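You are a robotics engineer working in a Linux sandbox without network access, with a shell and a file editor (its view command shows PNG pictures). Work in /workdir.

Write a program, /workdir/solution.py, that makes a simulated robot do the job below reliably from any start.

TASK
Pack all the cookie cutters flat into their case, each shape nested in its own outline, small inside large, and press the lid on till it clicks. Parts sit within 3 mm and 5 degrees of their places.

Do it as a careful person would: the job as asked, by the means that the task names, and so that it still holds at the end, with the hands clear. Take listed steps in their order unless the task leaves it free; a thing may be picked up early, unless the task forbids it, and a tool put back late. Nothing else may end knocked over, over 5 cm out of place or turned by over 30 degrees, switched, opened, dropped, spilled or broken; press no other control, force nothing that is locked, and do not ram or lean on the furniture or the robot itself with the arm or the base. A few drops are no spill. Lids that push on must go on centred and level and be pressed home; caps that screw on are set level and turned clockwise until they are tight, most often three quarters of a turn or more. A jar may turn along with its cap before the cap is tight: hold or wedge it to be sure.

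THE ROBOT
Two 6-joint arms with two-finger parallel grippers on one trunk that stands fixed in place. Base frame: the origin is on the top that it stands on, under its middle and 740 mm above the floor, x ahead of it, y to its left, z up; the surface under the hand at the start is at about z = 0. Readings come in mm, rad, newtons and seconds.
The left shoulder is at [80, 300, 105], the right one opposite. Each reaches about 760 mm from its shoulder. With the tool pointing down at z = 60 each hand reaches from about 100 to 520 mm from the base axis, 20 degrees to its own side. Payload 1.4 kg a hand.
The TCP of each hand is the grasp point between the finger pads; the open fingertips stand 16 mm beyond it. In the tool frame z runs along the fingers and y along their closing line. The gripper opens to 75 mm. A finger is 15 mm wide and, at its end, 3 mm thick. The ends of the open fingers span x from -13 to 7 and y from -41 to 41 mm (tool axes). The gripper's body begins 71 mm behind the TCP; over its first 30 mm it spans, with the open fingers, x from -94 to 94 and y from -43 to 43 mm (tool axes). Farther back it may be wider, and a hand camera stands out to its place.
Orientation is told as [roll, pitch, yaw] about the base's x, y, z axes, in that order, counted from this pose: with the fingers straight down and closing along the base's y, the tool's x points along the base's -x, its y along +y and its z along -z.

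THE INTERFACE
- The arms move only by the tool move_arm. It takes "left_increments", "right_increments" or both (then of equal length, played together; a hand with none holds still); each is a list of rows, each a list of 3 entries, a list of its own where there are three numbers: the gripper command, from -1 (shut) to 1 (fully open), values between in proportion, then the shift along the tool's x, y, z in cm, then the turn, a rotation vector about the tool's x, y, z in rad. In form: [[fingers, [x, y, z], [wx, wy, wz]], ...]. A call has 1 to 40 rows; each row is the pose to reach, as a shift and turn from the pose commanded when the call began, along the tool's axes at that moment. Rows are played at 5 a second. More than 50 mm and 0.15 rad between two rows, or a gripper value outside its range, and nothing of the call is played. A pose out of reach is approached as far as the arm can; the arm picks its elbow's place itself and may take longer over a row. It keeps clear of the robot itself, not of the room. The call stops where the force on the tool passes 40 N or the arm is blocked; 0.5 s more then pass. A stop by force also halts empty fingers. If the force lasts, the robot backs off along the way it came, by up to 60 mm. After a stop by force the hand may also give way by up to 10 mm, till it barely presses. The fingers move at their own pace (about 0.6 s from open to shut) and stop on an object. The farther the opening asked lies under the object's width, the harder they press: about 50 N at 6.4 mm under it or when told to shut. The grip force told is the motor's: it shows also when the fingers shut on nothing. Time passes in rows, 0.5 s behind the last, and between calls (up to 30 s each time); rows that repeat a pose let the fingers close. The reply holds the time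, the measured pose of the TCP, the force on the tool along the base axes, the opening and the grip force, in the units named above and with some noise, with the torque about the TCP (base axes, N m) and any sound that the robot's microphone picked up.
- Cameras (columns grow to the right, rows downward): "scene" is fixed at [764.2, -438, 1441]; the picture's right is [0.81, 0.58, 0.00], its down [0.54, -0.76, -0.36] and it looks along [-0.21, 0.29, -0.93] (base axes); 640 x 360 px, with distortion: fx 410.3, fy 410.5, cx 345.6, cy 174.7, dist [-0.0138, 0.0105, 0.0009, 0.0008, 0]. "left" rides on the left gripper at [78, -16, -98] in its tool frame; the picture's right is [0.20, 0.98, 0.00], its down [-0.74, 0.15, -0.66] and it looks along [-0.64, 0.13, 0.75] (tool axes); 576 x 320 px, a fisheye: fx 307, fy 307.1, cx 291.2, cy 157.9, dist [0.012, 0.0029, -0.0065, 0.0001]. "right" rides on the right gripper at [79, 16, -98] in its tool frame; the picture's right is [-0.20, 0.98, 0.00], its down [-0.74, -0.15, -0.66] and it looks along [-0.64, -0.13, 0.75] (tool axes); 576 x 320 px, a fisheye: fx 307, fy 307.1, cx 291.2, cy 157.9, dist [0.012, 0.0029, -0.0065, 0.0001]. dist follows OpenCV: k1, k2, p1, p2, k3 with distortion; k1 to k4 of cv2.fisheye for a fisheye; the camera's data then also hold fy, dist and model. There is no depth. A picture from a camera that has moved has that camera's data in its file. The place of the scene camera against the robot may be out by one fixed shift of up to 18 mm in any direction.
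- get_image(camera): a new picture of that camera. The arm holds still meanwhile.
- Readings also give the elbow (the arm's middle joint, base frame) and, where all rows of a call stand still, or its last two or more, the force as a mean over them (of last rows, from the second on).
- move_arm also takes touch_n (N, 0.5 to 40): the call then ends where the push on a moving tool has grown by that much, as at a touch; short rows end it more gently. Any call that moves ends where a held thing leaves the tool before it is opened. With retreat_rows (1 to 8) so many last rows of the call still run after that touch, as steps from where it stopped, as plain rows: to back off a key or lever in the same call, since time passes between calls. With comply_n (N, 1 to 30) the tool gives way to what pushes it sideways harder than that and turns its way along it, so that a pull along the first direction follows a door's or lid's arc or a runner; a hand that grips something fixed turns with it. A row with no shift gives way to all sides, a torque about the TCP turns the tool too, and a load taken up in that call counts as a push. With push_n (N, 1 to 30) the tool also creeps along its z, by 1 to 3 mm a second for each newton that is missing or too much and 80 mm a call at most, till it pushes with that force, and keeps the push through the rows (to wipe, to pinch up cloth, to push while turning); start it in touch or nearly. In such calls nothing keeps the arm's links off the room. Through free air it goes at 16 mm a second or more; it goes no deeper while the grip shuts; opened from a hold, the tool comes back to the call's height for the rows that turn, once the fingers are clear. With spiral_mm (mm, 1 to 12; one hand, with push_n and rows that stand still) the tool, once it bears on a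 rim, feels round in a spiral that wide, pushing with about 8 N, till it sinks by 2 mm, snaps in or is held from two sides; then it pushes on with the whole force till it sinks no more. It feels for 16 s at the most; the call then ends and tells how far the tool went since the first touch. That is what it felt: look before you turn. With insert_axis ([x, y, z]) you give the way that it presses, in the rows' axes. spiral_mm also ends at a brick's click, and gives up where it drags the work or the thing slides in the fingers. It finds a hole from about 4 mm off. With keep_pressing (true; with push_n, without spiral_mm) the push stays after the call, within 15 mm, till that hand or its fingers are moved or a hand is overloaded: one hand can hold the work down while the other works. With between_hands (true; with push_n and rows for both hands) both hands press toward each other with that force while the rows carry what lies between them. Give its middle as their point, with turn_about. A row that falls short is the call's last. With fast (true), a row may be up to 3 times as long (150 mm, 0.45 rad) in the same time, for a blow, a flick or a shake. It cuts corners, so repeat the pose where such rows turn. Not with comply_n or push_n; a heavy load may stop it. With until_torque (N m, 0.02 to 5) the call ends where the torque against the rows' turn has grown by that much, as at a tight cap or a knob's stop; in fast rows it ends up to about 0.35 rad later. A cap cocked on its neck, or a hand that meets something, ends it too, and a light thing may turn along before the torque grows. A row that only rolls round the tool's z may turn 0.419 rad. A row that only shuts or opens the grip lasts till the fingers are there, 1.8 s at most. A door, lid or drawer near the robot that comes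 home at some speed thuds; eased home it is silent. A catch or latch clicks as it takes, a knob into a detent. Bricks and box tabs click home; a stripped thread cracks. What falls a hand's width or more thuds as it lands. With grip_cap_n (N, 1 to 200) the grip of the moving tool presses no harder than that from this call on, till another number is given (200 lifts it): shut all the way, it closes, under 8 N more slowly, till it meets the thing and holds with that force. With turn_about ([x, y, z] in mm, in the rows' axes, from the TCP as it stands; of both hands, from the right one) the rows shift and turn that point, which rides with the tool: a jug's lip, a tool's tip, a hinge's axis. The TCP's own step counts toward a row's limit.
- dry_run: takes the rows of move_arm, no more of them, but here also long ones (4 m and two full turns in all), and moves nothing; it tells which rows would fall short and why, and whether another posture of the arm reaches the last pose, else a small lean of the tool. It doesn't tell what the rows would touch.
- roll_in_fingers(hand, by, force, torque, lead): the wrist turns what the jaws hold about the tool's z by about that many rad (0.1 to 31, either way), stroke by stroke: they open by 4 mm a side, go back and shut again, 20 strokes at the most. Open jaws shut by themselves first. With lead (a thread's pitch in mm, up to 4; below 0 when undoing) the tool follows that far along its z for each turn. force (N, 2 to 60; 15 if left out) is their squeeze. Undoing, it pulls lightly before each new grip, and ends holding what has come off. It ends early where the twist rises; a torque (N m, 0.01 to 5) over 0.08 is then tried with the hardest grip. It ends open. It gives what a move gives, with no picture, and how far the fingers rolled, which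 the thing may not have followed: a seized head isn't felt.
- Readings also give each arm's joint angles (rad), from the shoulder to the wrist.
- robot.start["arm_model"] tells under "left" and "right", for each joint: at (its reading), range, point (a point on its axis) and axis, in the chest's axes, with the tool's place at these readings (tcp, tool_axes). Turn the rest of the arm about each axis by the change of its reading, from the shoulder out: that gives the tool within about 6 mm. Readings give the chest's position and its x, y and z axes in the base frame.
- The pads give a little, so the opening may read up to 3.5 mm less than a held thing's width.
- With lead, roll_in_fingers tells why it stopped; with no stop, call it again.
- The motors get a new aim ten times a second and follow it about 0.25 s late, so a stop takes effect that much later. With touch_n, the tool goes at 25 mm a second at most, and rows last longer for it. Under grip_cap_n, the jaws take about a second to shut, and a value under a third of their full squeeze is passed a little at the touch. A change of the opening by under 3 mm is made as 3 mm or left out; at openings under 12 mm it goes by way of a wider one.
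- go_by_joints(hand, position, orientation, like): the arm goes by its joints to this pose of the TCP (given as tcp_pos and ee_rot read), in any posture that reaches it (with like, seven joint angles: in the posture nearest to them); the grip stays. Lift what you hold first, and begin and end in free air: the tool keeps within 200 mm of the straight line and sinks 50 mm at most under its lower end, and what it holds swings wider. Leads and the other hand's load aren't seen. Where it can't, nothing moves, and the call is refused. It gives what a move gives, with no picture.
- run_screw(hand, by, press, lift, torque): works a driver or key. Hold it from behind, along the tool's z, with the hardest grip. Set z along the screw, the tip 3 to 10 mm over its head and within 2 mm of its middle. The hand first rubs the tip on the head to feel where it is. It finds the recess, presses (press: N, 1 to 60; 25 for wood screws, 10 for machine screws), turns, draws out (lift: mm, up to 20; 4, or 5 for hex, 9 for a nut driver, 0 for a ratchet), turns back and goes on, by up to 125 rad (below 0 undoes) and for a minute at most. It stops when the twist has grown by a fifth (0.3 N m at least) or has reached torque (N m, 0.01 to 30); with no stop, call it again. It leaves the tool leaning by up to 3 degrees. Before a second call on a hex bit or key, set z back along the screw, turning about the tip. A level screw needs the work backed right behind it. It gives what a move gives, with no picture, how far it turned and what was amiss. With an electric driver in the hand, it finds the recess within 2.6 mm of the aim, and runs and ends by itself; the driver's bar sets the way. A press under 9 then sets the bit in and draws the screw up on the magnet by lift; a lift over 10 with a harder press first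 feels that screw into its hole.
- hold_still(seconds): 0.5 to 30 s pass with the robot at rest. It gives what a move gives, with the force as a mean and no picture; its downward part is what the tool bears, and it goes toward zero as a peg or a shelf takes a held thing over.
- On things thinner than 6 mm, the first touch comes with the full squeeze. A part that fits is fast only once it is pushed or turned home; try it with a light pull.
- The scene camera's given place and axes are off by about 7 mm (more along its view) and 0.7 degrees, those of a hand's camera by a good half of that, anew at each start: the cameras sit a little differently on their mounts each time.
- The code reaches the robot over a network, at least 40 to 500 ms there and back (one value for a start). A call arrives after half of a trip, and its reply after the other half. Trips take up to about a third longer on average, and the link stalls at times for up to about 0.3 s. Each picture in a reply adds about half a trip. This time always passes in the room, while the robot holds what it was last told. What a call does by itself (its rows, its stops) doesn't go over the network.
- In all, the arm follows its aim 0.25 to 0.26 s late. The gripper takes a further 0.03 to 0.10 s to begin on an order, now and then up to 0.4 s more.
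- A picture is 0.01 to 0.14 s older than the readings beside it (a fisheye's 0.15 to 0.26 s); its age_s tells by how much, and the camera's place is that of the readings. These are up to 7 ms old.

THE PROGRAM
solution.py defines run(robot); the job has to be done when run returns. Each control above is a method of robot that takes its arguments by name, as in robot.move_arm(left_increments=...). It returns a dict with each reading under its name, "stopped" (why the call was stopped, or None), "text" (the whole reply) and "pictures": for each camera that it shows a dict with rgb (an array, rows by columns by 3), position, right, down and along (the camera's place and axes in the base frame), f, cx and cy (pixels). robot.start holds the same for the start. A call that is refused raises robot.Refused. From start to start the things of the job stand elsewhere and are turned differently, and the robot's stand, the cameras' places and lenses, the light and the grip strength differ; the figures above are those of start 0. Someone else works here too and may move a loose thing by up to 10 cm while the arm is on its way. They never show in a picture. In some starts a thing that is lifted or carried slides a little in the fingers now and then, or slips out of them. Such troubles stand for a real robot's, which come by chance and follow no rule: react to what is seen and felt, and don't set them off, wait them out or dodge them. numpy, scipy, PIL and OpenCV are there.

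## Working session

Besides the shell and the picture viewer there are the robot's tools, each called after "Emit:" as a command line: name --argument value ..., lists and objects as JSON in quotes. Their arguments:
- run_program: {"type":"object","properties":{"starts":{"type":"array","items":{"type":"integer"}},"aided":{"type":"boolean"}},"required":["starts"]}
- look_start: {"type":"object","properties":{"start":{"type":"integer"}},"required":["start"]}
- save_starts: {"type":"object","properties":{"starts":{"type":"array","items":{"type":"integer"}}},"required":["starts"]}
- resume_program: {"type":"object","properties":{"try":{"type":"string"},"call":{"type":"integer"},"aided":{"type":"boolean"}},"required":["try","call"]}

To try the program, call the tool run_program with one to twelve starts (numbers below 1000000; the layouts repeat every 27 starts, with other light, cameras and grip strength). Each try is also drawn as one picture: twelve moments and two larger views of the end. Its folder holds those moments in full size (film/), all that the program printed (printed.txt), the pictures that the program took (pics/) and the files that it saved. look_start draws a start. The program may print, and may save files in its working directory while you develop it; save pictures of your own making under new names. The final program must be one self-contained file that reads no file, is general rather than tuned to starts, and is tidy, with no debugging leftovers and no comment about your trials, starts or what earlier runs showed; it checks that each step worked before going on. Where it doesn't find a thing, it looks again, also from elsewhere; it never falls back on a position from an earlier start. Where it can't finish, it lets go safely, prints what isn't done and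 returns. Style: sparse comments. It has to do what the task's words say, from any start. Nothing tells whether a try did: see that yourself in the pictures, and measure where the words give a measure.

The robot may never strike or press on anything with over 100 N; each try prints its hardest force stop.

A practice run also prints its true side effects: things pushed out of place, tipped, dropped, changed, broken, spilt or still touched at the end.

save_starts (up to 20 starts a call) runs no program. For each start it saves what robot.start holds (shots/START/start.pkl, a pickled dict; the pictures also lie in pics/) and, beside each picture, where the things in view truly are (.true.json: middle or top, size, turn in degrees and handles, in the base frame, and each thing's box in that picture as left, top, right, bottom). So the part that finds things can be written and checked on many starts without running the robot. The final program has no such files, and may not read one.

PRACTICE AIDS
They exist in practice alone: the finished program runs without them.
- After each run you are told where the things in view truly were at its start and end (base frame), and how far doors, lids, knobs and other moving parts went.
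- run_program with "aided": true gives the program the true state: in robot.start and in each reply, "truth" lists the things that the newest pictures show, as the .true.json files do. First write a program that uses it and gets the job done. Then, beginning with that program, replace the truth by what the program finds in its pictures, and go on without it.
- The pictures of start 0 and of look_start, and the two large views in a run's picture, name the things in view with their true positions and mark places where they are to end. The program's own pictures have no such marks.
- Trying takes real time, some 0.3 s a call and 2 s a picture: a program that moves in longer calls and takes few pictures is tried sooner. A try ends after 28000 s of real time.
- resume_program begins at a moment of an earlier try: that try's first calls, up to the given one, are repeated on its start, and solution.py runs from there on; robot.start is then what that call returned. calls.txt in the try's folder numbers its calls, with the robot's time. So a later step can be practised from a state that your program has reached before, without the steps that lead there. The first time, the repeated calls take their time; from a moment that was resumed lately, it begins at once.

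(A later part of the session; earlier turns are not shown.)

```bash
cd /workdir; cat src/70_hand.py
```

```text
# ---------------------------------------------------------------- seeing and handling

ROUGH = (8, 8, 6, 4, 3, 2, 2)


class Worker:
    """One arm at work, with what it knows of the table. The other arm stays folded."""

    def __init__(self, robot):
        self.robot, self.table = robot, Table()
        self.arm, self.idle = Arm(robot, 'left'), Arm(robot, 'right')
        self.main = self.plan = self.goal = self.held = self.sight = None
        self.held_width = self.attempts = 0

    @property
    def grasp(self):
        """The held thing in the tool's frame; sight has it in the camera's."""
        return self.arm.mount() @ self.sight

    def survey(self, picture=None):
        picture = picture or self.robot.get_image(camera='scene')['pictures']['scene']
        balls = np.vstack([POLE] + [arm.balls(arm.q) for arm in (self.arm, self.idle)])
        self.table.update(TopView(View(picture), balls))
        if isinstance(self.held, Lid):
            self.table.lid = None
        log('survey', ' '.join(f'{c.level}{(c.shape or "")[:2]}' for c in self.table.loose), self.table.shift())  #D

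    def fold(self, arm, radius):
        arm.anchor()
        goal = hand_pose(*arm.chain.base[:2] + (radius, 0), 100, 0, 0)
        if not arm.follow([arm.angles(blend(arm.tool(), goal, s)) for s in np.linspace(0, 1, 6)[1:]]):
            print(f'The {arm.side} arm did not fold all the way.')

    def prepare(self):
        """Folds both arms out of the view, chooses the one nearer to the case and calibrates it there."""
        table = self.table
        if self.main is None:
            self.survey(self.robot.start['pictures']['scene'])
            for radius in (210, 170):
                for arm in (self.arm, self.idle):
                    self.fold(arm, radius)
                self.survey()
                if table.case is not None:
                    break
            else:
                raise Trouble('the case was not found')
            self.arm, self.idle = sorted((self.arm, self.idle), key=lambda arm: norm(arm.chain.base - table.case[:3, 3]))
            self.main = self.arm
            self.fold(self.idle, 175)
        told = table.case[:2, 3]
        self.calibrate()
        if norm(table.case[:2, 3] - told) < 45:
            table.shifts.append(table.case[:2, 3] - told)
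        for place in [cutter.place for cutter in table.loose] + [table.lid] * (table.lid is not None):
            place[:2, 3] += table.shift()
        self.survey()

    def calibrate(self):
        """Looks at the case from three sides, which tells how the arm's readings are off."""
        self.plan = Planner(self.arm, self.idle, self.table)
        self.find_case(fresh=True)
        for roll in (1.3, -1.3):
            if self.go_to_first(self.plan.viewpoints(apply(self.table.case, (0, 0, CASE_FLOOR)), [roll], [85, 110])):
                self.see_case(self.look(), wide=True)

    def change_arms(self):
        if not self.go_to_first([hand_pose(*self.arm.chain.base[:2] + (radius, 0), 100, 0, 0) for radius in (175, 210)]):
            raise Trouble('the arm could not be folded')
        self.arm, self.idle = self.idle, self.arm
        for cutter in self.table.loose:
            cutter.shape = None
        self.calibrate()

    def nearer_to_idle(self, thing):
        at = thing.place[:2, 3]
        return self.arm is self.main and norm(at - self.idle.chain.base[:2]) < norm(at - self.arm.chain.base[:2])

    def move(self, path, **options):
        if not self.arm.follow(path, **options):
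            raise Trouble('the arm was stopped')

    def travel(self, path):
        self.move(path)
        self.arm.anchor()

    def climb(self):
        path = self.plan.climb(self.arm.q)[1:]
        if path:
            self.move(path, step=18)
        if not self.arm.sure:
            self.arm.anchor()

    def way_to(self, q, onward=()):
        """A clear way to the joint angles that the robot has agreed to, or None."""
        if not self.arm.sure:
            self.climb()
        self.goal = self.arm.tool(([q] + list(onward))[-1])
        for path in itertools.islice(self.plan.routes(self.arm.q, q), 12):
            objection = self.arm.objection(path + list(onward))
            if objection != 'way':
                return None if objection else path
        return None

    def go_to_first(self, poses):
        for T in poses[:16]:
            path = self.way_to(self.arm.angles(T))
            if path:
                self.travel(path)
                return True
        return False

    def go_and_look(self, target, attempt, **options):
        """Takes a picture of a point, from a different side at each attempt."""
        rolls = [(0, .8, -.8, 1.6, -1.6), (.8, 1.6), (-.8, -1.6), (0,)][attempt % 4]
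        if self.held is None:
            self.arm.opening = 75.
        if not (self.go_to_first(self.plan.viewpoints(target, rolls, **options))
                or self.go_to_first(self.plan.viewpoints(target))):
            log('no viewpoint', target)  #D
        return self.look()

    def stand_back(self, attempt):
        """Takes a scene picture with the arm out of the way, to one side or the other."""
        swings = np.array([-1.2, .7, -.5, 0])[[attempt % 2, 2, 3]] * np.sign(-self.arm.chain.base[1])
        self.go_to_first([hand_pose(*self.arm.chain.base[:2] + 200 * unit_at(swing), 110, swing, 0) for swing in swings])
        self.survey()

    def look(self):
        return self.arm.look(empty=self.held is None)

    def contents(self, case):
        return [(cutter.body, case @ cutter.place) for nest in self.table.nests.values() for cutter in nest[-1:]]

    def load_in_view(self):
        return [] if self.held is None else [(self.held.body, self.sight)]

    def see_case(self, view, wide=False, fresh=False):
        """The case in the camera's frame, or None."""
        body, start = case_body(), inv(self.arm.camera()) @ self.table.case

        def fit_from(T, reach):
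            T = view.slide(body, T, reach, self.load_in_view() + self.contents(T)) if reach else T
            return view.fit(body, T, (15, 15, 15, .08, .08, .1), ROUGH, self.load_in_view() + self.contents(T))

        fit = fit_from(start, 0)
        if fresh or not fit.good(.62, 60):
            turns = np.arange(4) * PI / 2 if wide and not any(self.table.nests.values()) else [0]
            fits = [fit_from(start @ flat(0, 0, turn + more), 80 if wide else 40)
                    for turn in turns for more in ((0, .14, -.14) if wide else [0])]
            fit = best_fit(fits + [fit], 50)
        log('case', fit.share, fit.count, twist(inv(start) @ fit.place) * [1, 1, 1, 1e3, 1e3, 1e3], quiet=True)  #D
        if not fit.good(.5, 50):
            return None
        self.table.case, self.table.trust['case'] = self.arm.learn('case', fit, fresh), .68
        return fit.place

    def find_case(self, fresh=False):
        for attempt in range(5):
            view = self.go_and_look(apply(self.table.case, (0, 0, CASE_FLOOR)), attempt, heights=(110, 150))
            if self.see_case(view, True, fresh) is not None:
                return
            self.table.trust['case'] = .35
            self.stand_back(attempt)
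        raise Trouble('the case was not found')

    def match_cutter(self, view, level, near, radius, foot):
        """The best fit and the shape of a cutter of that size that lies on the table or, with a foot over 0, on a thing."""
        table, camera = self.table, self.arm.camera()
        case = inv(camera) @ table.case
        others = self.contents(case) + [(case_body(), case)] if foot else []
        packed = [apply(table.case, c.place[:3, 3])[:2] for nest in table.nests.values() for c in nest if c.level == level]

        def covers(xy):
            if not foot:
                return table.covers(xy, 6)
            return sum((norm(xy - at) < 34 - NEST_STEP * level for at in packed), ~table.covers(xy, 45)) > 0

        def best(starts, spread):
            fits = [(view.fit(cutter_body(shape, level), inv(camera) @ T, spread, others=others), shape) for shape, T in starts]
            return max(fits, key=lambda f: f[0].share * (f[0].count > 30), default=(Fit(None, 0, 0, None), None))

        guesses = view.guess_cutters(camera, level, table.missing(level), near, radius, foot, covers)
        fit, shape = best(guesses[:6], (8, 8, 5, .04, .04, .2))
        if guesses and not fit.good(.72):
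            tilts = [pose(HEIGHT * UP + z * UP, np.r_[turn, 0]) @ pose(-HEIGHT * UP)
                     for z in (5, 18) for turn in np.vstack([[0, 0], circle(.33, 6)])]
            fit, shape = best([(shape, T @ tilt) for shape, T in guesses[:3] for tilt in tilts], (10, 10, 10, .2, .2, .2))
        log('spot', level, near, foot, shape, fit.share, fit.count)  #D
        return fit, shape

    def spot_cutter(self, view, level, near, radius):
        """The cutter of that size that shows around a point, or None. The table takes note of it."""
        table = self.table
        for foot in (0., CASE_RIDGE)[:1 + table.covers(near, radius)]:
            fit, shape = self.match_cutter(view, level, near, radius, foot)
            if fit.good(.72):
                break
        else:
            return None
        cutter = Cutter(level, None, shape)
        self.note(cutter, fit, fresh=True)
        for old in [c for c in table.loose if c.level == level]:
            if old.shape == shape or norm((old.place - cutter.place)[:2, 3]) < 32:
                table.loose.remove(old)
                if not old.shape and not foot:
                    table.shifts.append(table.shift() + (cutter.place - old.place)[:2, 3])
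        table.loose.append(cutter)
        return cutter

    def note(self, cutter, fit, fresh=False):
        place = self.arm.camera() @ fit.place
        if abs(place[2, 3]) < 10 + 5 * fresh and tilt_of(place) < .08 and not self.table.covers(place[:2, 3]):
            self.arm.learn('thing', fit, fresh)
            place = self.arm.camera() @ fit.place
        cutter.place = levelled(place, place[2, 3]) if tilt_of(place) < .06 else place

    def see_again(self, cutter):
        view, back = self.look(), inv(self.arm.camera())
        others = self.contents(back @ self.table.case) + [(case_body(), back @ self.table.case)]
        for slide in (False, True):
            start = view.slide(cutter.body, back @ cutter.place, 30) if slide else back @ cutter.place
            fit = view.fit(cutter.body, start, (8, 8, 6, .04, .04, .1), ROUGH, others)
            log('again', fit.share, fit.count, twist(inv(back @ cutter.place) @ fit.place) * [1, 1, 1, 1e3, 1e3, 1e3], quiet=True)  #D
            if fit.good(.62 if slide else .7):
                return self.note(cutter, fit)
        trouble, cutter.shape = Trouble(f'the {cutter} is not where it was'), None
        raise trouble

    def see_held(self, view, case=None, known=True):
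        """Measures how the thing sits in the fingers. A faint picture does not overrule a known pose."""
        body, start = self.held.body, self.sight
        others = [] if case is None else self.contents(case) + [(case_body(), case)]
        fit = view.fit(body, start, (4, 4, 4, .08, .08, .1), ROUGH, others)
        if not fit.good(.78):
            pad = inv(self.arm.mount()) @ PAD
            starts = [view.slide(body, pad @ pose(turn=(0, turn, 0)) @ inv(pad) @ start, 30)
                      for turn in (0, .2, -.2, .4, -.4)]
            starts += [pad @ flat(0, 0, turn, 6) @ inv(pad) @ start for turn in (0, .08, -.08)]
            for _ in range(2):
                fit = best_fit([view.fit(body, T, (8, 8, 8, .2, .2, .2), ROUGH, others) for T in starts] + [fit])
                starts = [fit.place]
            steady = view.fit(body, start, (.1, .1, .1, .002, .002, .002), (2, 2), others)
            log('steady', steady.share, fit.share, quiet=True)  #D
            if known and steady.share > max(fit.share - .17, .3):
                return
        log('held', fit.share, fit.count, twist(inv(start) @ fit.place) * [1, 1, 1, 1e3, 1e3, 1e3], quiet=True)  #D
        if not fit.good(.55):
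            raise Trouble(f'the {self.held} does not show in the fingers')
        self.sight = fit.place

    def holds(self):
        """Whether the thing is still in the fingers."""
        if self.held_width > 20 and self.arm.width < 8:
            return False
        try:
            self.see_held(self.look())
        except Trouble:
            return self.arm.width > 8
        return True

    def hover(self, thing, grips):
        """Goes to just over the first grip that has a clear way, and returns that grip or None."""
        for grip in grips:
            goal = self.arm.angles(thing.place @ inv(grip.open) @ grip.back)
            path = self.way_to(self.plan.lifted(goal, 34), [goal])
            if path:
                log('pick', str(thing), thing.place[:3, 3], 'cost', grip.cost, 'q', goal * 1000, 'tilt', tilt_of(inv(grip.open) @ DOWN), grip.opening)  #D
                self.arm.opening = grip.opening
                self.travel(path)
                return grip
        return None

    def reach(self, thing, grips, see):
        """Sets the open fingers about a thing. grips() plans for its place, and see() measures that anew."""
        arm, plan = self.arm, self.plan
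        for _ in range(2):
            grip = self.hover(thing, grips())
            if grip is None:
                return None
            see(thing)
            goal = arm.angles(thing.place @ inv(grip.open) @ grip.back)
            off = norm((arm.tool() - arm.tool(goal))[:2, 3])
            if arm.chain.margin(goal) > .018 and off < (30 if grip.foot is None else 6):
                break
        if arm.chain.margin(goal) < .018 or off > 30:
            raise Trouble(f'the {thing} is not where it was')
        if off > 8:
            self.move([plan.lifted(goal, 34)], step=12)
        self.move([plan.lifted(goal, rise) for rise in (28, 19, 10, 0)], step=12)
        see(thing)
        tolerance = np.array([2, 2, 1.2, .05, .05, 1 if thing.shape in ('round', 'lid') else .06])
        if grip.foot is not None:
            arrived = self.creep(thing, grip)
        else:
            if grip.back[2, 3]:
                arm.trim(inv(grip.back) @ grip.open, thing.place, tolerance * [3, 1.5, 2, 2, 2, 2], 2)
                self.glide(thing.place @ inv(grip.open), -grip.back[2, 3])
                tolerance *= 2
            log('at grasp', arm.miss(grip.open, thing.place) * [1, 1, 1, 1e3, 1e3, 1e3])  #D
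            arm.trim(grip.open, thing.place, tolerance)
            log('at grasp', arm.miss(grip.open, thing.place) * [1, 1, 1, 1e3, 1e3, 1e3])  #D
            arrived = norm(arm.miss(grip.open, thing.place) / tolerance) < 2.6
        if not arrived:
            self.back_off(grip)
            raise Trouble(f'the fingers did not get down beside the {thing}')
        return grip

    def creep(self, cutter, grip):
        """Brings the lower fingertip to the wall: in turns forward by the wrist alone and down by the shoulder alone."""
        arm, tip, joints = self.arm, grip.open @ grip.foot, np.eye(6)[[0, 1, 3]]
        for attempt in range(7):
            foot = cutter.place @ grip.foot
            miss = arm.miss(tip, foot)[:3]
            shallow = -miss @ tip[2, :3]
            log('creep', miss, shallow, tilt_of(arm.tool() @ DOWN), cutter.place[:3, 3], tilt_of(cutter.place))  #D
            if shallow < 1.2 + .3 * attempt and abs(miss[1]) < 2.5 + .2 * attempt and miss[2] < 4:
                return True
            J = np.array([arm.miss(tip, foot, arm.q + 1e-5 * e)[:3] - miss for e in joints]).T / 1e-5
            swing, _, pitch = np.linalg.solve(J, [1, 0, 0] - miss)
            change = np.array([swing * (abs(miss[1]) > 1.5), 0, max(pitch, -.05) * (miss[0] < -1)])
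            if change.any():
                arm.nudge(change @ joints, free=False)
            arm.sink(tip, foot)
            self.see_again(cutter)
        return False

    def glide(self, goal, length):
        """Goes the last stretch along the fingers in steps, each making up for the miss of the one before."""
        arm, lead = self.arm, np.zeros(3)
        for left in np.linspace(length - 9, 0, int(length / 7)):
            stop = goal @ pose((0, 0, -left))
            self.move([arm.angles(pose(lead) @ stop)], step=6, free=False)
            lead += (stop - arm.tool())[:3, 3]
            log('glide', (stop - arm.tool())[:3, 3], arm.q[2])  #D
            lead -= stop[:3, 2] * (lead @ stop[:3, 2]) / 2

    def back_off(self, grip):
        arm = self.arm
        arm.grip(grip.opening)
        if grip.back[2, 3]:
            self.move([arm.angles(arm.tool() @ grip.back)], step=6, free=False)

    def shut(self, thing, grip, force):
        arm = self.arm
        if grip.foot is not None:  # the wrist leans down, so that the upper pad is on the rim before the lower one rises
            arm.play([np.r_[arm.aim[:3], arm.motor[3] + .045, arm.aim[4:]]])
            log('dipped', arm.miss(grip.open, thing.place) * [1, 1, 1, 1e3, 1e3, 1e3])  #D
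        arm.grip(0, grip_cap_n=force)
        log('take', str(thing), grip.width, arm.width, arm.miss(grip.open, thing.place)[:3])  #D
        if not -7 < arm.width - grip.width < 5:
            self.back_off(grip)
            raise Trouble(f'the fingers missed the {thing}')

    def pick(self, thing, grips, see):
        """Takes a thing, lifts it and looks how it sits. False if there is no way to it."""
        arm, grip = self.arm, self.reach(thing, grips, see)
        if grip is None:
            return False
        self.shut(thing, grip, 200. if thing.shape == 'lid' else 18.)
        self.held, self.sight, self.held_width, self.attempts = thing, inv(arm.mount()) @ grip.shut, arm.width, 0
        self.plan.carry(grip.shut, thing.outline)
        self.table.remove(thing)
        self.climb()
        self.see_held(self.look(), known=False)
        self.plan.carry(self.grasp, thing.outline)
        return True

    def let_go(self, rise=34.):
        arm, self.held = self.arm, None
        self.plan.carry()
        arm.grip(arm.width + 14)
        self.move([self.plan.lifted(arm.q, rise * s) for s in (.3, .6, 1)], step=12)

    def free_places(self, radius):
        """Spots of bare table in easy reach, with room for a thing of that radius."""
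        table, base = self.table, self.main.chain.base[:2]
        xy = base + np.vstack([circle(r, int(r / 6)) for r in range(240, 580, 35)])
        inner = morph(table.top.top, cv2.MORPH_ERODE, 2 * radius + 40)
        xy = xy[inner[cell(xy - table.shift())] & (norm(xy) > radius + 110) & (xy[:, 0] > base[0])
                & (norm(xy - self.arm.chain.base[:2]) < 580) & (norm(xy - self.idle.tool()[:2, 3]) > radius + 130)]
        room = table.room(np.c_[xy, np.zeros(len(xy))], ['table']) - radius
        return xy[room > 18], room[room > 18]

    def set_aside(self, handy):
        """Stands the held thing on a free spot, if possible in a pose that is handy for the next grip."""
        arm, plan, thing = self.arm, self.plan, self.held
        now, options = arm.tool() @ self.grasp, []
        xy, room = self.free_places(thing.radius)
        costs = 40 / room + norm(xy - now[:2, 3]) / 200 + np.abs(norm(xy - self.main.chain.base[:2]) - 380) / 100
        for k in np.argsort(costs)[:24]:
            for yaw in np.arange(12) * PI / 6:
                place = flat(*xy[k], yaw)
                options.append((costs[k] + plan.rate(place @ inv(self.grasp), arm.width + 14), place))
        places = [place for cost, place in sorted(options, key=lambda o: o[0]) if cost < np.inf]
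        plan.carry()
        best = list(itertools.islice(filter(handy, places[:24]), 1))
        plan.carry(self.grasp, thing.outline)
        for place in best + places[:12]:
            path = self.way_to(plan.lifted(arm.angles(place @ inv(self.grasp)), 36))
            if path:
                break
        else:
            raise Trouble(f'there is no free spot for the {thing}')
        log('aside', place[:2, 3], len(best))  #D
        self.travel(path)
        if not self.holds():
            raise Trouble(f'the {thing} has slipped out')
        goal = arm.angles(place @ inv(self.grasp))
        self.move([plan.lifted(goal, rise) for rise in (20, 10, 0)], step=10, free=False)
        log('put down', arm.miss(self.grasp, place) * [1, 1, 1, 1e3, 1e3, 1e3])  #D
        self.table.add(thing, levelled(arm.tool() @ self.grasp))
        self.let_go()

    def recover(self):
        """Gets back to a known state after a trouble."""
        arm, table, thing = self.arm, self.table, self.held
        if self.plan is None:
            return
        self.plan.shunned += [] if self.goal is None else [self.goal]
        if thing is not None:
            arm.grip(0)
            if not self.holds():
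                print(f'The {thing} has slipped out of the fingers.')
                table.add(thing if thing.shape == 'lid' else Cutter(thing.level, None), levelled(arm.tool() @ self.grasp))
                self.held = None
                self.plan.carry()
        self.climb()
        self.survey()

    def persist(self, step, tries):
        """Repeats a step that went wrong."""
        for attempt in range(tries):
            try:
                if attempt:
                    self.recover()
                return step()
            except (Trouble, self.robot.Refused) as trouble:
                log('TROUBLE', trouble)  #D
                if attempt == tries - 1:
                    raise Trouble(trouble)
                print(f'Trying again: {trouble}.')

    def let_go_safely(self):
        try:
            self.persist(lambda: self.held is None or self.set_aside(lambda place: True), 3)
        except Trouble:
            height = (self.arm.tool() @ self.grasp)[2, 3]
            self.arm.follow([self.plan.lifted(self.arm.q, -height * s) for s in (.3, .6, 1)], step=8, free=False)
            self.arm.grip(75)
            self.held = None
        if self.plan is not None:
            self.arm.follow(self.plan.climb(self.arm.q), step=18)
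```

```bash
cd /workdir; cat src/60_table.py src/62_plan.py
```

```text
# ---------------------------------------------------------------- the scene picture

CELL = 3.
GRID = np.stack(np.meshgrid(np.arange(-420, 1020, CELL), np.arange(-900, 900, CELL), indexing='ij'), -1)


def disc(size):
    return cv2.getStructuringElement(cv2.MORPH_ELLIPSE, (int(size / CELL) | 1,) * 2)


def morph(mask, operation, size):
    return cv2.morphologyEx(mask.astype(np.uint8), operation, disc(size)) > 0


def ring_mean(image, inner, outer):
    span = np.arange(-(outer // CELL), outer // CELL + 1) * CELL
    radius = np.hypot(span, span[:, None])
    kernel = ((radius >= inner) & (radius <= outer)).astype(np.float32)
    return cv2.filter2D(image.astype(np.float32), -1, kernel / kernel.sum())


def blobs(mask):
    count, labels = cv2.connectedComponents(mask.astype(np.uint8))
    return [labels == k for k in range(1, count)]


def cell(xy):
    return tuple(np.moveaxis(np.clip((xy - GRID[0, 0]) / CELL + .5, 0, np.array(GRID.shape[:2]) - 1).astype(int), -1, 0))


class TopView:
    """The scene picture seen from straight above, sorted by colour against the table's own."""

    def __init__(self, view, balls):
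        X = apply(inv(view.told), np.dstack([GRID, GRID[..., 0] * 0 + HEIGHT / 2]))
        uv = view.pixel(X)
        shown = view.inside(uv) & (X[..., 2] > 0)
        logs = np.log(cv2.remap(view.rgb, uv.astype(np.float32), None, cv2.INTER_LINEAR) + 10)
        tones = np.dstack([logs[..., 0] - logs[..., 1], logs[..., 1], logs[..., 2] - logs[..., 1]])
        front = shown & (np.abs(GRID - [330, 0]) < [270, 420]).all(-1)
        front &= tones @ [2, 0, 1] < np.percentile(tones[front] @ [2, 0, 1], 55)
        tones -= np.median(tones[front], axis=0)
        plain = shown & (np.abs(tones[..., 0]) < .11) & (np.abs(tones[..., 2]) < .15)
        main = morph(morph(plain & (tones[..., 0] < .085), cv2.MORPH_OPEN, 30), cv2.MORPH_CLOSE, 110)
        hull = cv2.convexHull(cv2.findNonZero(np.uint8(max(blobs(main), key=np.sum))))
        self.top = cv2.fillConvexPoly(np.zeros(main.shape, np.uint8), hull, 1) > 0
        weight = (plain & self.top).astype(np.float32)[..., None] + 1e-4
        tones -= cv2.blur(tones * weight, (51, 51)) / cv2.blur(weight, (51, 51))[..., None]
        red, light, blue = np.moveaxis(tones * shown[..., None], -1, 0)
        self.bare = shown & self.top & (np.abs(red) < .08) & (np.abs(blue) < .1) & (np.abs(light + .1) < .3)
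        self.light = light
        outside = cv2.distanceTransform(np.uint8(~self.top), cv2.DIST_L2, 3) * CELL
        self.overhang = outside * np.where(shown, 1, .3)
        self.inks = {'red': ramp(red, .15, .35) * ramp(blue, -.12, 0) * ramp(red - blue, .05, .15),
                     'yellow': ramp(-blue, .08, .25) * ramp(red, .03, .12),
                     'blue': ramp(blue, .12, .3) * ramp(-red, -.15, -.05),
                     'white': ramp(light + red, .08, .25) * ramp(red, .02, .07) * ramp(blue, -.1, -.02)}
        self.hidden = np.zeros(main.shape, np.uint8)
        eye = view.told[:3, 3]
        for x, y, z, radius in balls:
            scale = eye[2] / (eye[2] - z)
            at = (eye[:2] + ([x, y] - eye[:2]) * scale - GRID[0, 0]) / CELL
            cv2.circle(self.hidden, (int(at[1]), int(at[0])), int((radius * scale + 10) / CELL), 1, -1)
        self.hidden = (self.hidden > 0) | ~shown
        self.lid = self.find_square(ramp(red, .3, .5), LID_HALF)
        self.case = self.find_square(ramp(light + 2 * red, .12, .3) * ramp(-red, -.55, -.4), CASE_HALF)

    def find_square(self, ink, half):
        """The pose of the square of that size that the ink fills best, and how well it does."""
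        ink = np.where(self.hidden, .3, ink * self.top).astype(np.float32)
        span = np.arange(-54, 55) * CELL
        local, best = np.stack(np.meshgrid(span, span, indexing='ij'), -1), (None, 0.)
        for yaw in np.arange(0, PI / 2, PI / 48):
            size = np.abs(local @ flat(0, 0, yaw)[:2, :2]).max(-1) - half
            inside, outside = size < 0, (size >= 0) & (size < 18)
            score = cv2.filter2D(ink, -1, np.float32(inside / inside.sum() - .6 * outside / outside.sum()))
            if score.max() > best[1]:
                best = flat(*GRID.reshape(-1, 2)[score.argmax()], yaw), score.max()
        return best

    def cutters(self, covered):
        """Level and place of each coloured ring outside the covered area."""
        free = morph(self.top, cv2.MORPH_ERODE, 50) & ~covered & ~self.hidden
        around, found = ring_mean(self.bare, 40, 52), []
        for level, colour in enumerate(COLOURS):
            ink = self.inks[colour] * ~covered
            score = ring_mean(ink, 0, 36 - 4 * level) - ring_mean(ink, 42 - 4 * level, 54 - 4 * level)
            score = cv2.GaussianBlur(score, (0, 0), 2)
            ok = free & (score > .13) & (score == cv2.dilate(score, disc(80))) & (around > .3)
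            if colour == 'white':
                ok &= (around > .6) & (ring_mean(self.light, 14, 21) > ring_mean(self.light, 0, 8) + .1)
            found += [(level, xy) for xy in GRID[ok] if all(norm(xy - other) > 40 for _, other in found)]
        return found


# ---------------------------------------------------------------- what stands where

POLE = np.array([[15 - .28 * z, 0, z, 42 if z < 50 else 31] for z in range(0, 900, 20)])
PAD = pose((-2, 0, 12))
GRIP_HEIGHT = 14.


def hand_pose(x, y, z, yaw, tilt, roll=0.):
    """The tool with the middle of its pads at x, y, z, its fingers leaning toward the yaw."""
    return flat(x, y, yaw, z) @ pose(turn=(0, -tilt, 0)) @ flat(0, 0, roll) @ DOWN @ inv(PAD)


@functools.lru_cache(None)
def spans(shape, level):
    """Where the pads can go on a cutter's outside, closing along y, and the width there."""
    P = dense(outline_of(shape, level), 40)
    middle, first, count = {'star': (0, 0, 10), 'heart': (-2.55, PI / 4, 4),
                            'round': (0, 0, 24), 'square': (0, 0, 4)}[shape]
    found = []
    for yaw in first + np.arange(count) * 2 * PI / count:
        T = flat(0, middle, yaw)
        x, y = ((P - T[:2, 3]) @ T[:2, :2]).T
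        y = y[np.abs(x) < 7.5]
        found.append((T @ flat(0, (y.max() + y.min()) / 2), y.max() - y.min()))
    return found


@functools.lru_cache(None)
def bites(shape, level):
    """Where the pads can go on one wall, closing along x from its outside in, and its thickness under them."""
    P, found = outline_of(shape, level), []
    edges, inward = np.roll(P, -1, 0) - P, grown(P, -1) - P
    long = norm(edges) > 22
    for at, way in zip(np.r_[P, (P + edges / 2)[long]], np.r_[inward, edges[long, ::-1] * [-1, 1]]):
        T = flat(*at, np.arctan2(way[1], way[0]))
        x, y = ((np.r_[dense(P, 40), dense(grown(P, -WALL), 40)] - at) @ T[:2, :2]).T
        x = x[(np.abs(y) < 6.6) & (x < 15)]
        if np.ptp(x) < 6.5:
            found.append((T @ flat(x.min(), 0), np.ptp(x)))
    return found


@functools.lru_cache(None)
def hand_points(side, width):
    """Points on the hand in the tool's frame, each with the room that it wants."""
    rows = []
    for z in (16, 11, 6, 0, -7, -15, -26, -38, -50, -64):
        back, front, thick = (np.interp(-z, -FINGER[:, 0], FINGER[:, k]) for k in (1, 2, 3))
        rows += [(x, way * (width / 2 + y), z, 2.5 + max(-z, 0) / 16)
                 for x in np.linspace(back, front, 3 + (z < -20) * 2) for y in (0, thick + .8) for way in (-1, 1)]
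    rows += [(x, y, z, 6) for x in np.linspace(-94, 15, 7) for y in np.linspace(-43, 43, 5) for z in (-71, -101)
             if abs(y) > 40 or x in (-94, 15)]
    aside = 17.5 if side == 'right' else -17.5
    return np.array(rows + [(86, aside, -107, 23), (55, aside / 2, -115, 18), (-44, 0, -130, 45), (-44, 0, -166, 45)])


class Grip:
    """A way to take a thing: its pose in the tool's frame before and after the fingers shut.

    The tool comes down at an offset, back, from the first of these. For a far cutter,
    foot is the place on its wall that the lower fingertip then creeps up to.
    """

    def __init__(self, cost, before, width, opening, after=None, back=np.eye(4), foot=None):
        self.cost, self.width, self.opening, self.back, self.foot = cost, width, min(opening, 75.), back, foot
        self.open, self.shut = before, before if after is None else after


def best_first(grips):
    return sorted((grip for grip in grips if grip.cost < np.inf), key=lambda grip: grip.cost)[:30]


class Cutter:
    """A cutter; its shape is known once a hand's camera has seen it."""

    def __init__(self, level, place, shape=None):
        self.level, self.place, self.shape, self.faulty = level, place, shape, False

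    @property
    def body(self):
        return cutter_body(self.shape, self.level)

    @property
    def outline(self):
        return outline_of(self.shape, self.level)

    @property
    def radius(self):
        return norm(self.outline).max() if self.shape else 39 - 4.5 * self.level

    def __str__(self):
        return f'{SIZES[self.level]} {self.shape or COLOURS[self.level]} cutter'


class Lid:
    shape, radius = 'lid', LID_HALF * 2 ** .5
    outline = dense(square(LID_HALF), 8)

    def __init__(self, place):
        self.place, self.body = place, lid_body()

    def __str__(self):
        return 'lid'


class Table:
    """The things on the table. Packed cutters are told in the case's frame, from the innermost on."""

    def __init__(self):
        self.case = self.lid = self.top = None
        self.loose, self.nests = [], {shape: [] for shape in POCKETS}
        self.shifts, self.trust, self.empty_spots = [], {'case': .35, 'lid': .35}, []

    def shift(self):
        """What is to be added to places in the scene picture."""
        return np.median(self.shifts, axis=0) if self.shifts else np.zeros(2)

    def covers(self, xy, margin=0.):
        covered = np.zeros(xy.shape[:-1], bool)
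        for place, half in ((self.lid, LID_HALF), (self.case, CASE_HALF)):
            if place is not None:
                covered |= np.abs((xy - place[:2, 3]) @ place[:2, :2]).max(-1) < half + margin
        return covered

    def update(self, top):
        """Takes in a scene picture; what it hides stays as it was."""
        self.top, shift = top, self.shift()
        for name, (place, share) in (('lid', top.lid), ('case', top.case)):
            known = getattr(self, name)
            if share > self.trust[name]:
                self.trust[name], place = min(share, .68), flat(*shift) @ place
                if known is None:
                    setattr(self, name, place)
                elif norm((place - known)[:2, 3]) > 28:
                    log('scene moves', name, share, place[:2, 3], known[:2, 3])  #D
                    setattr(self, name, flat(*place[:2, 3], yaw_of(known) + wrap(yaw_of(place) - yaw_of(known), PI / 2)))
        spots = [(level, xy + shift) for level, xy in top.cutters(self.covers(GRID + shift, 12))]
        empty, kept = morph(top.bare, cv2.MORPH_ERODE, 30) & ~top.hidden, []
        for cutter in self.loose:
            at = cutter.place[:2, 3]
            same = [spot for spot in spots if spot[0] == cutter.level and norm(spot[1] - at) < 32]
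            if same and not cutter.shape:
                cutter.place = flat(*same[0][1])
            spots = [spot for spot in spots if all(spot is not other for other in same)]
            if same or not empty[cell(at - shift)]:
                kept.append(cutter)
        self.loose = kept + [Cutter(level, flat(*xy)) for level, xy in spots
                             if not any(c.level == level and norm(c.place[:2, 3] - xy) < 25 for c in self.empty_spots)]

    def add(self, thing, place):
        thing.place = place
        if thing.shape == 'lid':
            self.lid = place
        else:
            self.loose.append(thing)

    def remove(self, thing):
        if thing.shape == 'lid':
            self.lid = None
        else:
            self.loose.remove(thing)

    def missing(self, level):
        """The shapes of that size that are still to be packed."""
        return [shape for shape, nest in self.nests.items()
                if (level < 3 or shape == 'round') and all(cutter.level != level for cutter in nest)]

    def due(self, cutter):
        """Whether all the smaller ones of its shape are well packed."""
        return not (any(cutter.shape in self.missing(level) for level in range(cutter.level + 1, 4))
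                    or any(inner.faulty for inner in self.nests[cutter.shape]))

    def unpack(self, shape):
        """Counts the outermost cutter of a nest as loose again."""
        cutter = self.nests[shape].pop()
        cutter.faulty = False
        self.add(cutter, self.case @ cutter.place)
        return cutter

    def seat(self, shape, turns=0):
        return flat(*POCKETS[shape], turns * 2 * PI / SYMMETRY[shape], CASE_FLOOR)

    def under(self, cutter, place):
        """The cutter and what it surrounds at that place."""
        inside = [c for c in self.loose if c.level > cutter.level and norm((c.place - place)[:2, 3]) < 8]
        in_pocket = norm((place - self.case @ self.seat(cutter.shape))[:2, 3]) < 8
        return [cutter] + inside + [cutter.shape] * int(in_pocket)

    def room(self, X, skip=()):
        """How far points stay from the table and from the things on it."""
        z = X[:, 2]
        discs = [(*c.place[:2, 3], c.radius, c.place[2, 3] + HEIGHT) for c in self.loose if c not in skip]
        discs += [(*(self.case @ nest[-1].place)[:2, 3], nest[-1].radius, CASE_FLOOR + HEIGHT)
                  for shape, nest in self.nests.items() if nest and shape not in skip]
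        room = z + 1000 * ('table' in skip)
        if 'case' not in skip:
            out = np.abs(apply(inv(self.case), X)[:, :2]).max(1) - CASE_HALF
            room = np.min([room, np.maximum(np.abs(out + 1.5) - 1.5, z - CASE_RIM), np.maximum(out, z - CASE_RIDGE + 2)], 0)
        if self.lid is not None and 'lid' not in skip:
            out = np.abs(apply(inv(self.lid), X)[:, :2]).max(1) - LID_HALF
            room = np.minimum(room, np.maximum(out, z - self.lid[2, 3] - LID_TOP))
            if 'knob' not in skip:
                discs.append((*self.lid[:2, 3], KNOB_RADIUS, self.lid[2, 3] + KNOB_TOP))
        if discs:
            x, y, radius, top = np.array(discs).T
            room = np.minimum(room, np.maximum(np.hypot(X[:, :1] - x, X[:, 1:2] - y) - radius, X[:, 2:] - top).min(1))
        return room


class Planner:
    """Rates poses of the working arm and finds ways between them."""

    TRAVEL_HEIGHT = 52.

    def __init__(self, arm, idle, table):
        self.arm, self.idle, self.table = arm, idle, table
        self.shunned = []
        self.carry()

    def carry(self, grasp=np.eye(4), outline=np.zeros((0, 2))):
        self.load = np.c_[apply(grasp, np.c_[outline, outline[:, 0] * 0]), outline[:, 0] * 0 + 5]

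    def polar(self, xy):
        d = xy - self.arm.chain.base[:2]
        return np.arctan2(d[1], d[0]), norm(d)

    def points(self, T, width):
        P = np.vstack([hand_points(self.arm.side, round(width)), self.load])
        return apply(T, P[:, :3]), P[:, 3]

    def clear_of_robot(self, q, X, want):
        """How far the arm stays from the pole, the other arm and its own foot."""
        tall = np.vstack([POLE, self.idle.balls(self.idle.q)])
        P = np.vstack([np.c_[X, want][want > 4], self.arm.balls(q).reshape(7, 7, 4)[:, 2:4].reshape(-1, 4)])
        tall = tall[norm(tall[:, :3] - X[0]) < 480]
        room = (norm(P[:, None, :3] - tall[:, :3]) - P[:, 3:] - tall[:, 3]).min(initial=99)
        off = X - self.arm.chain.base * [1, 1, 0]
        column = np.maximum(norm(off[:, :2]) - 45, X[:, 2] - 150)
        plate = np.maximum((np.abs(off[:, :2]) - [36, 100]).max(1), X[:, 2] - 20)
        return min(room, (np.minimum(column, plate) - want).min())

    def rate(self, T, width, skip=(), least=.04):
        """The cost of a pose of the tool: infinite where it is out of reach or the hand would touch something."""
        margin = self.arm.margin(T)
        if margin < least:
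            return np.inf
        q, (X, want) = self.arm.angles(T), self.points(T, width)
        hand = slice(len(X) - len(self.load))
        room = min((self.table.room(X[hand], skip) - want[hand]).min(), self.clear_of_robot(q, X, want))
        if room < 0:
            return np.inf
        stretch = ramp(FOREARM_BEND - q[2], -.7, -.2)
        failures = sum(norm(T[:3, 3] - S[:3, 3]) < 25 and gap(T, S)[1] < .35 for S in self.shunned)
        return 2 * ramp(-margin, -.25, 0) ** 2 + 3 * stretch ** 2 + 2 / (1 + room) + self.overhang(X) / 20 + 2 * failures

    def rate_fine(self, T, width, skip):
        """The cost of a pose for fine work, which a stretched elbow spoils."""
        return self.rate(T, width, skip) + 3 * ramp(-self.arm.angles(T)[2], -1.4, -.9)

    def overhang(self, X):
        """How far points stand out beyond the table's edge, where there may be a wall."""
        return self.table.top.overhang[cell(X[:, :2] - self.table.shift())].max()

    def lifted(self, q, rise):
        """Straight up. A stretched elbow stays as it is, and the hand leans a little instead."""
        chain, goal = self.arm.chain, raised(self.arm.tool(q), rise)
        if q[2] > FOREARM_BEND + .9:
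            up = self.arm.angles(goal)
            if chain.margin(up) > .03:
                return up
        up = q.copy()
        for _ in range(2):
            miss = (inv(self.arm.tool(up)) @ goal)[:3, 3]
            up[[1, 3]] += np.linalg.lstsq(chain.jacobian(up)[:3, [1, 3]], miss, rcond=None)[0]
            up[3] = min(up[3], chain.high[3] - .02)
        return up

    def lowest(self, q):
        X, want = self.points(self.arm.tool(q), self.arm.width)
        return (X[:, 2] - np.maximum(want - 6, 0)).min()

    def climb(self, q):
        rise = self.TRAVEL_HEIGHT - self.lowest(q)
        return [q] + [self.lifted(q, h) for h in np.linspace(0, rise, int(rise / 12) + 2)[1:]] if rise > 2 else [q]

    def across(self, stops):
        """Joint angles that pass through the stops and stay level between them."""
        for a, b in zip(stops, stops[1:]):
            low = self.lowest(a), self.lowest(b)
            for s in np.linspace(0, 1, int(np.abs(b - a).max() / .1) + 2)[1:]:
                q = a + s * (b - a)
                yield self.lifted(q, low[0] + s * (low[1] - low[0]) - self.lowest(q)) if s < 1 else q

    def routes(self, start, goal):
        """Clear ways up, across and down; those that keep over the table come first."""
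        up, down, spare = self.climb(start), self.climb(goal)[::-1], []
        allowed = 10 + max(self.overhang(self.points(self.arm.tool(q), 75)[0]) for q in (start, goal))
        for between in itertools.chain([[]], self.detours(up[-1], down[0])):
            path, overhang = [], 0
            for q in self.across([up[-1]] + between + [down[0]]):
                X, want = self.points(self.arm.tool(q), 75)
                path.append(q)
                overhang = max(overhang, self.overhang(X))
                if self.arm.chain.margin(q) < 0 or self.clear_of_robot(q, X, want) < 0:
                    break
            else:
                if overhang < allowed:
                    yield up[1:] + path + down[1:]
                else:
                    spare.append((overhang, up[1:] + path + down[1:]))
        yield from (path for _, path in sorted(spare, key=lambda way: way[0]))

    def detours(self, a, b):
        """Stops for ways that keep nearer to the arm's foot or farther from it. A lid goes edge first, and tilted."""
        base, rolls, tilts = self.arm.chain.base[:2], (0, 1.5, -1.5), (0,)
        if len(self.load) == len(Lid.outline):
            x, y = (self.load[1] - self.load[0])[:2]
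            rolls, tilts = wrap(np.arctan2(y, x), PI / 2) + np.array([0, 1, -1]) * PI / 2, (0, .3, .55)
        for tilt, z, radius, roll in itertools.product(tilts, (85, 130, 180, 250), (240, 160, 145, 130, 330), rolls):
            stops = [self.arm.angles(hand_pose(*base + radius * unit_at(q[0]), z, q[0], tilt, roll)) for q in (a, b)]
            if self.arm.chain.margin(stops[0]) > 0 and self.lowest(stops[0]) > self.TRAVEL_HEIGHT - 8:
                yield stops

    def viewpoints(self, target, rolls=(0, .8, -.8, 1.6, -1.6), heights=(70, 105, 150, 200)):
        """Poses from which the camera has a point in open view, the better ones first."""
        swing, found = self.polar(target[:2])[0], []
        for roll, tilt, z, gaze in itertools.product(rolls, (0, .25, .5, .75, .95, -.3), heights, (.47, .62)):
            T = hand_pose(0, 0, z, swing, tilt, roll)
            eye, ray = apply(T, self.arm.seat[:3, 3]), T[:3, :3] @ [-np.sin(gaze), 0, np.cos(gaze)]
            distance = (target[2] - eye[2]) / ray[2]
            T[:2, 3] += (target - eye - distance * ray)[:2]
            found.append(((distance / 150) ** 2 + 2 * max(np.arccos(-ray[2]) - .5, 0) + .4 * abs(roll) + .7 * abs(tilt), T))
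        found = [(cost + self.rate(T, 75), T) for cost, T in found]
        return [T for cost, T in sorted(found, key=lambda f: f[0]) if cost < np.inf]

    def picks(self, cutter, place):
        """Grips across a cutter, the best first. Those that do not suit its pocket cost over 50."""
        tilts = np.array([-.6, -.45, -.3, -.15, 0, .15, .3, .42, .54, .64, .72, .79])

        def costs(rate, at):
            skip = self.table.under(cutter, at)
            return np.array([[rate(at @ T @ hand_pose(0, 0, GRIP_HEIGHT, 0, tilt), min(width + 14, 75), skip)
                              for tilt in tilts] for T, width in spans(cutter.shape, cutter.level)])

        pick = costs(self.rate, place) + 2 * np.abs(tilts)
        put = costs(self.rate_fine, self.table.case @ self.table.seat(cutter.shape))
        put += np.where(np.abs(tilts + .02) < .45, 3 * np.abs(tilts + .1), np.inf)
        kinds = len(put) // SYMMETRY[cutter.shape]
        cost = pick + np.minimum([put[k % kinds::kinds].min(0) for k in range(len(put))], 50)
        found = []
        for k, j in np.argwhere(np.isfinite(cost)):
            T, width = spans(cutter.shape, cutter.level)[k]
            found.append(Grip(cost[k, j], inv(T @ hand_pose(0, 0, GRIP_HEIGHT, 0, tilts[j])), width, width + 16))
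        return best_first(found)

    def pinches(self, cutter):
        """Grips on one wall: from above, or for a far cutter with one finger over the other, which tips it up."""
        place, found = raised(cutter.place, max(-cutter.place[2, 3], 0)), []
        swing, skip = self.polar(place[:2, 3])[0], self.table.under(cutter, place)
        for (wall, thick), side in itertools.product(bites(cutter.shape, cutter.level), (-1, 1)):
            T = wall @ hand_pose(thick / 2, 0, GRIP_HEIGHT + 2, side * PI / 2, 0)
            cost = self.rate(place @ T, 14, skip) + thick / 2 - (place @ T)[2, 3] / 10
            found.append(Grip(cost, inv(T), thick, 14))
            if abs(wrap(yaw_of(place @ wall) - swing)) > .9:
                continue
            for tilt, roll in itertools.product(np.arange(.5, 1.26, .04), (0, .25)):
                sin, cos = np.sin(tilt), np.cos(tilt)
                height = max(HEIGHT - (9.5 + thick * sin) / cos, 2 + 6 * roll)
                depth = (HEIGHT - height) * cos - thick * sin
                opening = max((HEIGHT - height) * sin + thick * cos + 4.5, 13)
                T = pose(turn=(0, -tilt, 0)) @ DOWN @ flat(0, 0, side * (PI / 2 - roll))
                tips = apply(T, [(-1, way * opening / 2, 16) for way in (-1, 1)])
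                foot, T = wall @ pose(height * UP), pose(-tips[tips[:, 2].argmin()]) @ T
                cost = self.rate(raised(place @ foot @ T, 5), opening, skip) + 80 / max(depth, 1) + 2 * tilt + 6 * roll
                shut = wall @ pose((thick / 2, 0, HEIGHT + 16 - depth)) @ DOWN @ flat(0, 0, side * PI / 2)
                back = inv(T) @ pose((-7, 0, 6), (0, .04, 0)) @ T
                found.append(Grip(cost, inv(foot @ T), thick, opening, inv(shut), back, foot))
        return best_first(found)

    def knob_grips(self, place):
        swing, found = self.polar(place[:2, 3])[0] - yaw_of(place), []
        for roll, tilt in itertools.product(np.arange(-5, 6) * .3, (0, .15, .3, .42, .52, .62, .72, .8)):
            T = hand_pose(0, 0, KNOB_FOOT + 3, swing + roll, tilt) @ pose((0, 0, 8 - 4 * tilt))
            cost = self.rate(place @ T, 60, ['knob'], .07) + 4 * tilt + .3 * abs(roll)
            found.append(Grip(cost, inv(T), 2 * KNOB_RADIUS, 60))
        return best_first(found)

    def knob_pinches(self, place):
        """Grips on the rim of a far knob, with one finger over it and the other under it, up against the stem."""
        (swing, reach), found = self.polar(place[:2, 3]), []
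        # A far lid gets the benefit of the doubt until it is seen from close by.
        hoped = pose(np.r_[-7 * ramp(reach, 700, 760) * unit_at(swing), max(-place[2, 3], 0)]) @ place
        for tilt, side, turn, short in itertools.product((1.28, 1.32), (-1, 1), (0, .12, .24), (3, 7, 11)):
            T = (flat(0, 0, swing - yaw_of(place) - side * turn) @ pose((-short, 0, KNOB_FOOT + 4), (0, -tilt, 0))
                 @ DOWN @ flat(0, 0, side * PI / 2, -16))
            cost = self.rate(hoped @ T, 26, ['lid'], .025) + tilt + turn + short / 2
            found.append(Grip(cost, inv(T), 15, 26, back=pose(-32 * UP)))
        return best_first(found)

    def lane(self, place, grip, home):
        """Poses of the tool that slide the pinched lid toward home, or None."""
        base, (swing, reach), found = self.arm.chain.base[:2], self.polar(place[:2, 3]), []
        outline = np.c_[Lid.outline, np.zeros(len(Lid.outline))]
        least = min(self.table.room(apply(place, outline), ['lid', 'table']).min() - 2, 14)
        allowed = self.overhang(apply(place, outline)) + 5
        for turn, radius in itertools.product(np.arange(-15, 16) * .06, np.arange(reach - 30, 450, -25)):
            places = [flat(*base + (reach + s * s * (radius - reach)) * unit_at(swing + s * turn), yaw_of(place) + s * turn)
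                      for s in np.linspace(0, 1, 15)[1:]]
            swept, left = np.vstack([apply(T, outline) for T in places]), norm(places[-1][:2, 3] - home)
            room = self.table.room(swept, ['lid', 'table']).min()
            if room > least and self.overhang(swept) < allowed and left < norm(place[:2, 3] - home) - 20:
                found.append((60 / max(room, 5) + abs(turn) + max(left, 490) / 25 + 3 * (left > 630), places))
        for _, places in sorted(found, key=lambda f: f[0]):
            poses = [T @ inv(grip.shut) for T in places]
            if all(self.rate(T, grip.width, ['lid'], 0) < np.inf for T in poses):
                return poses
        return None
```

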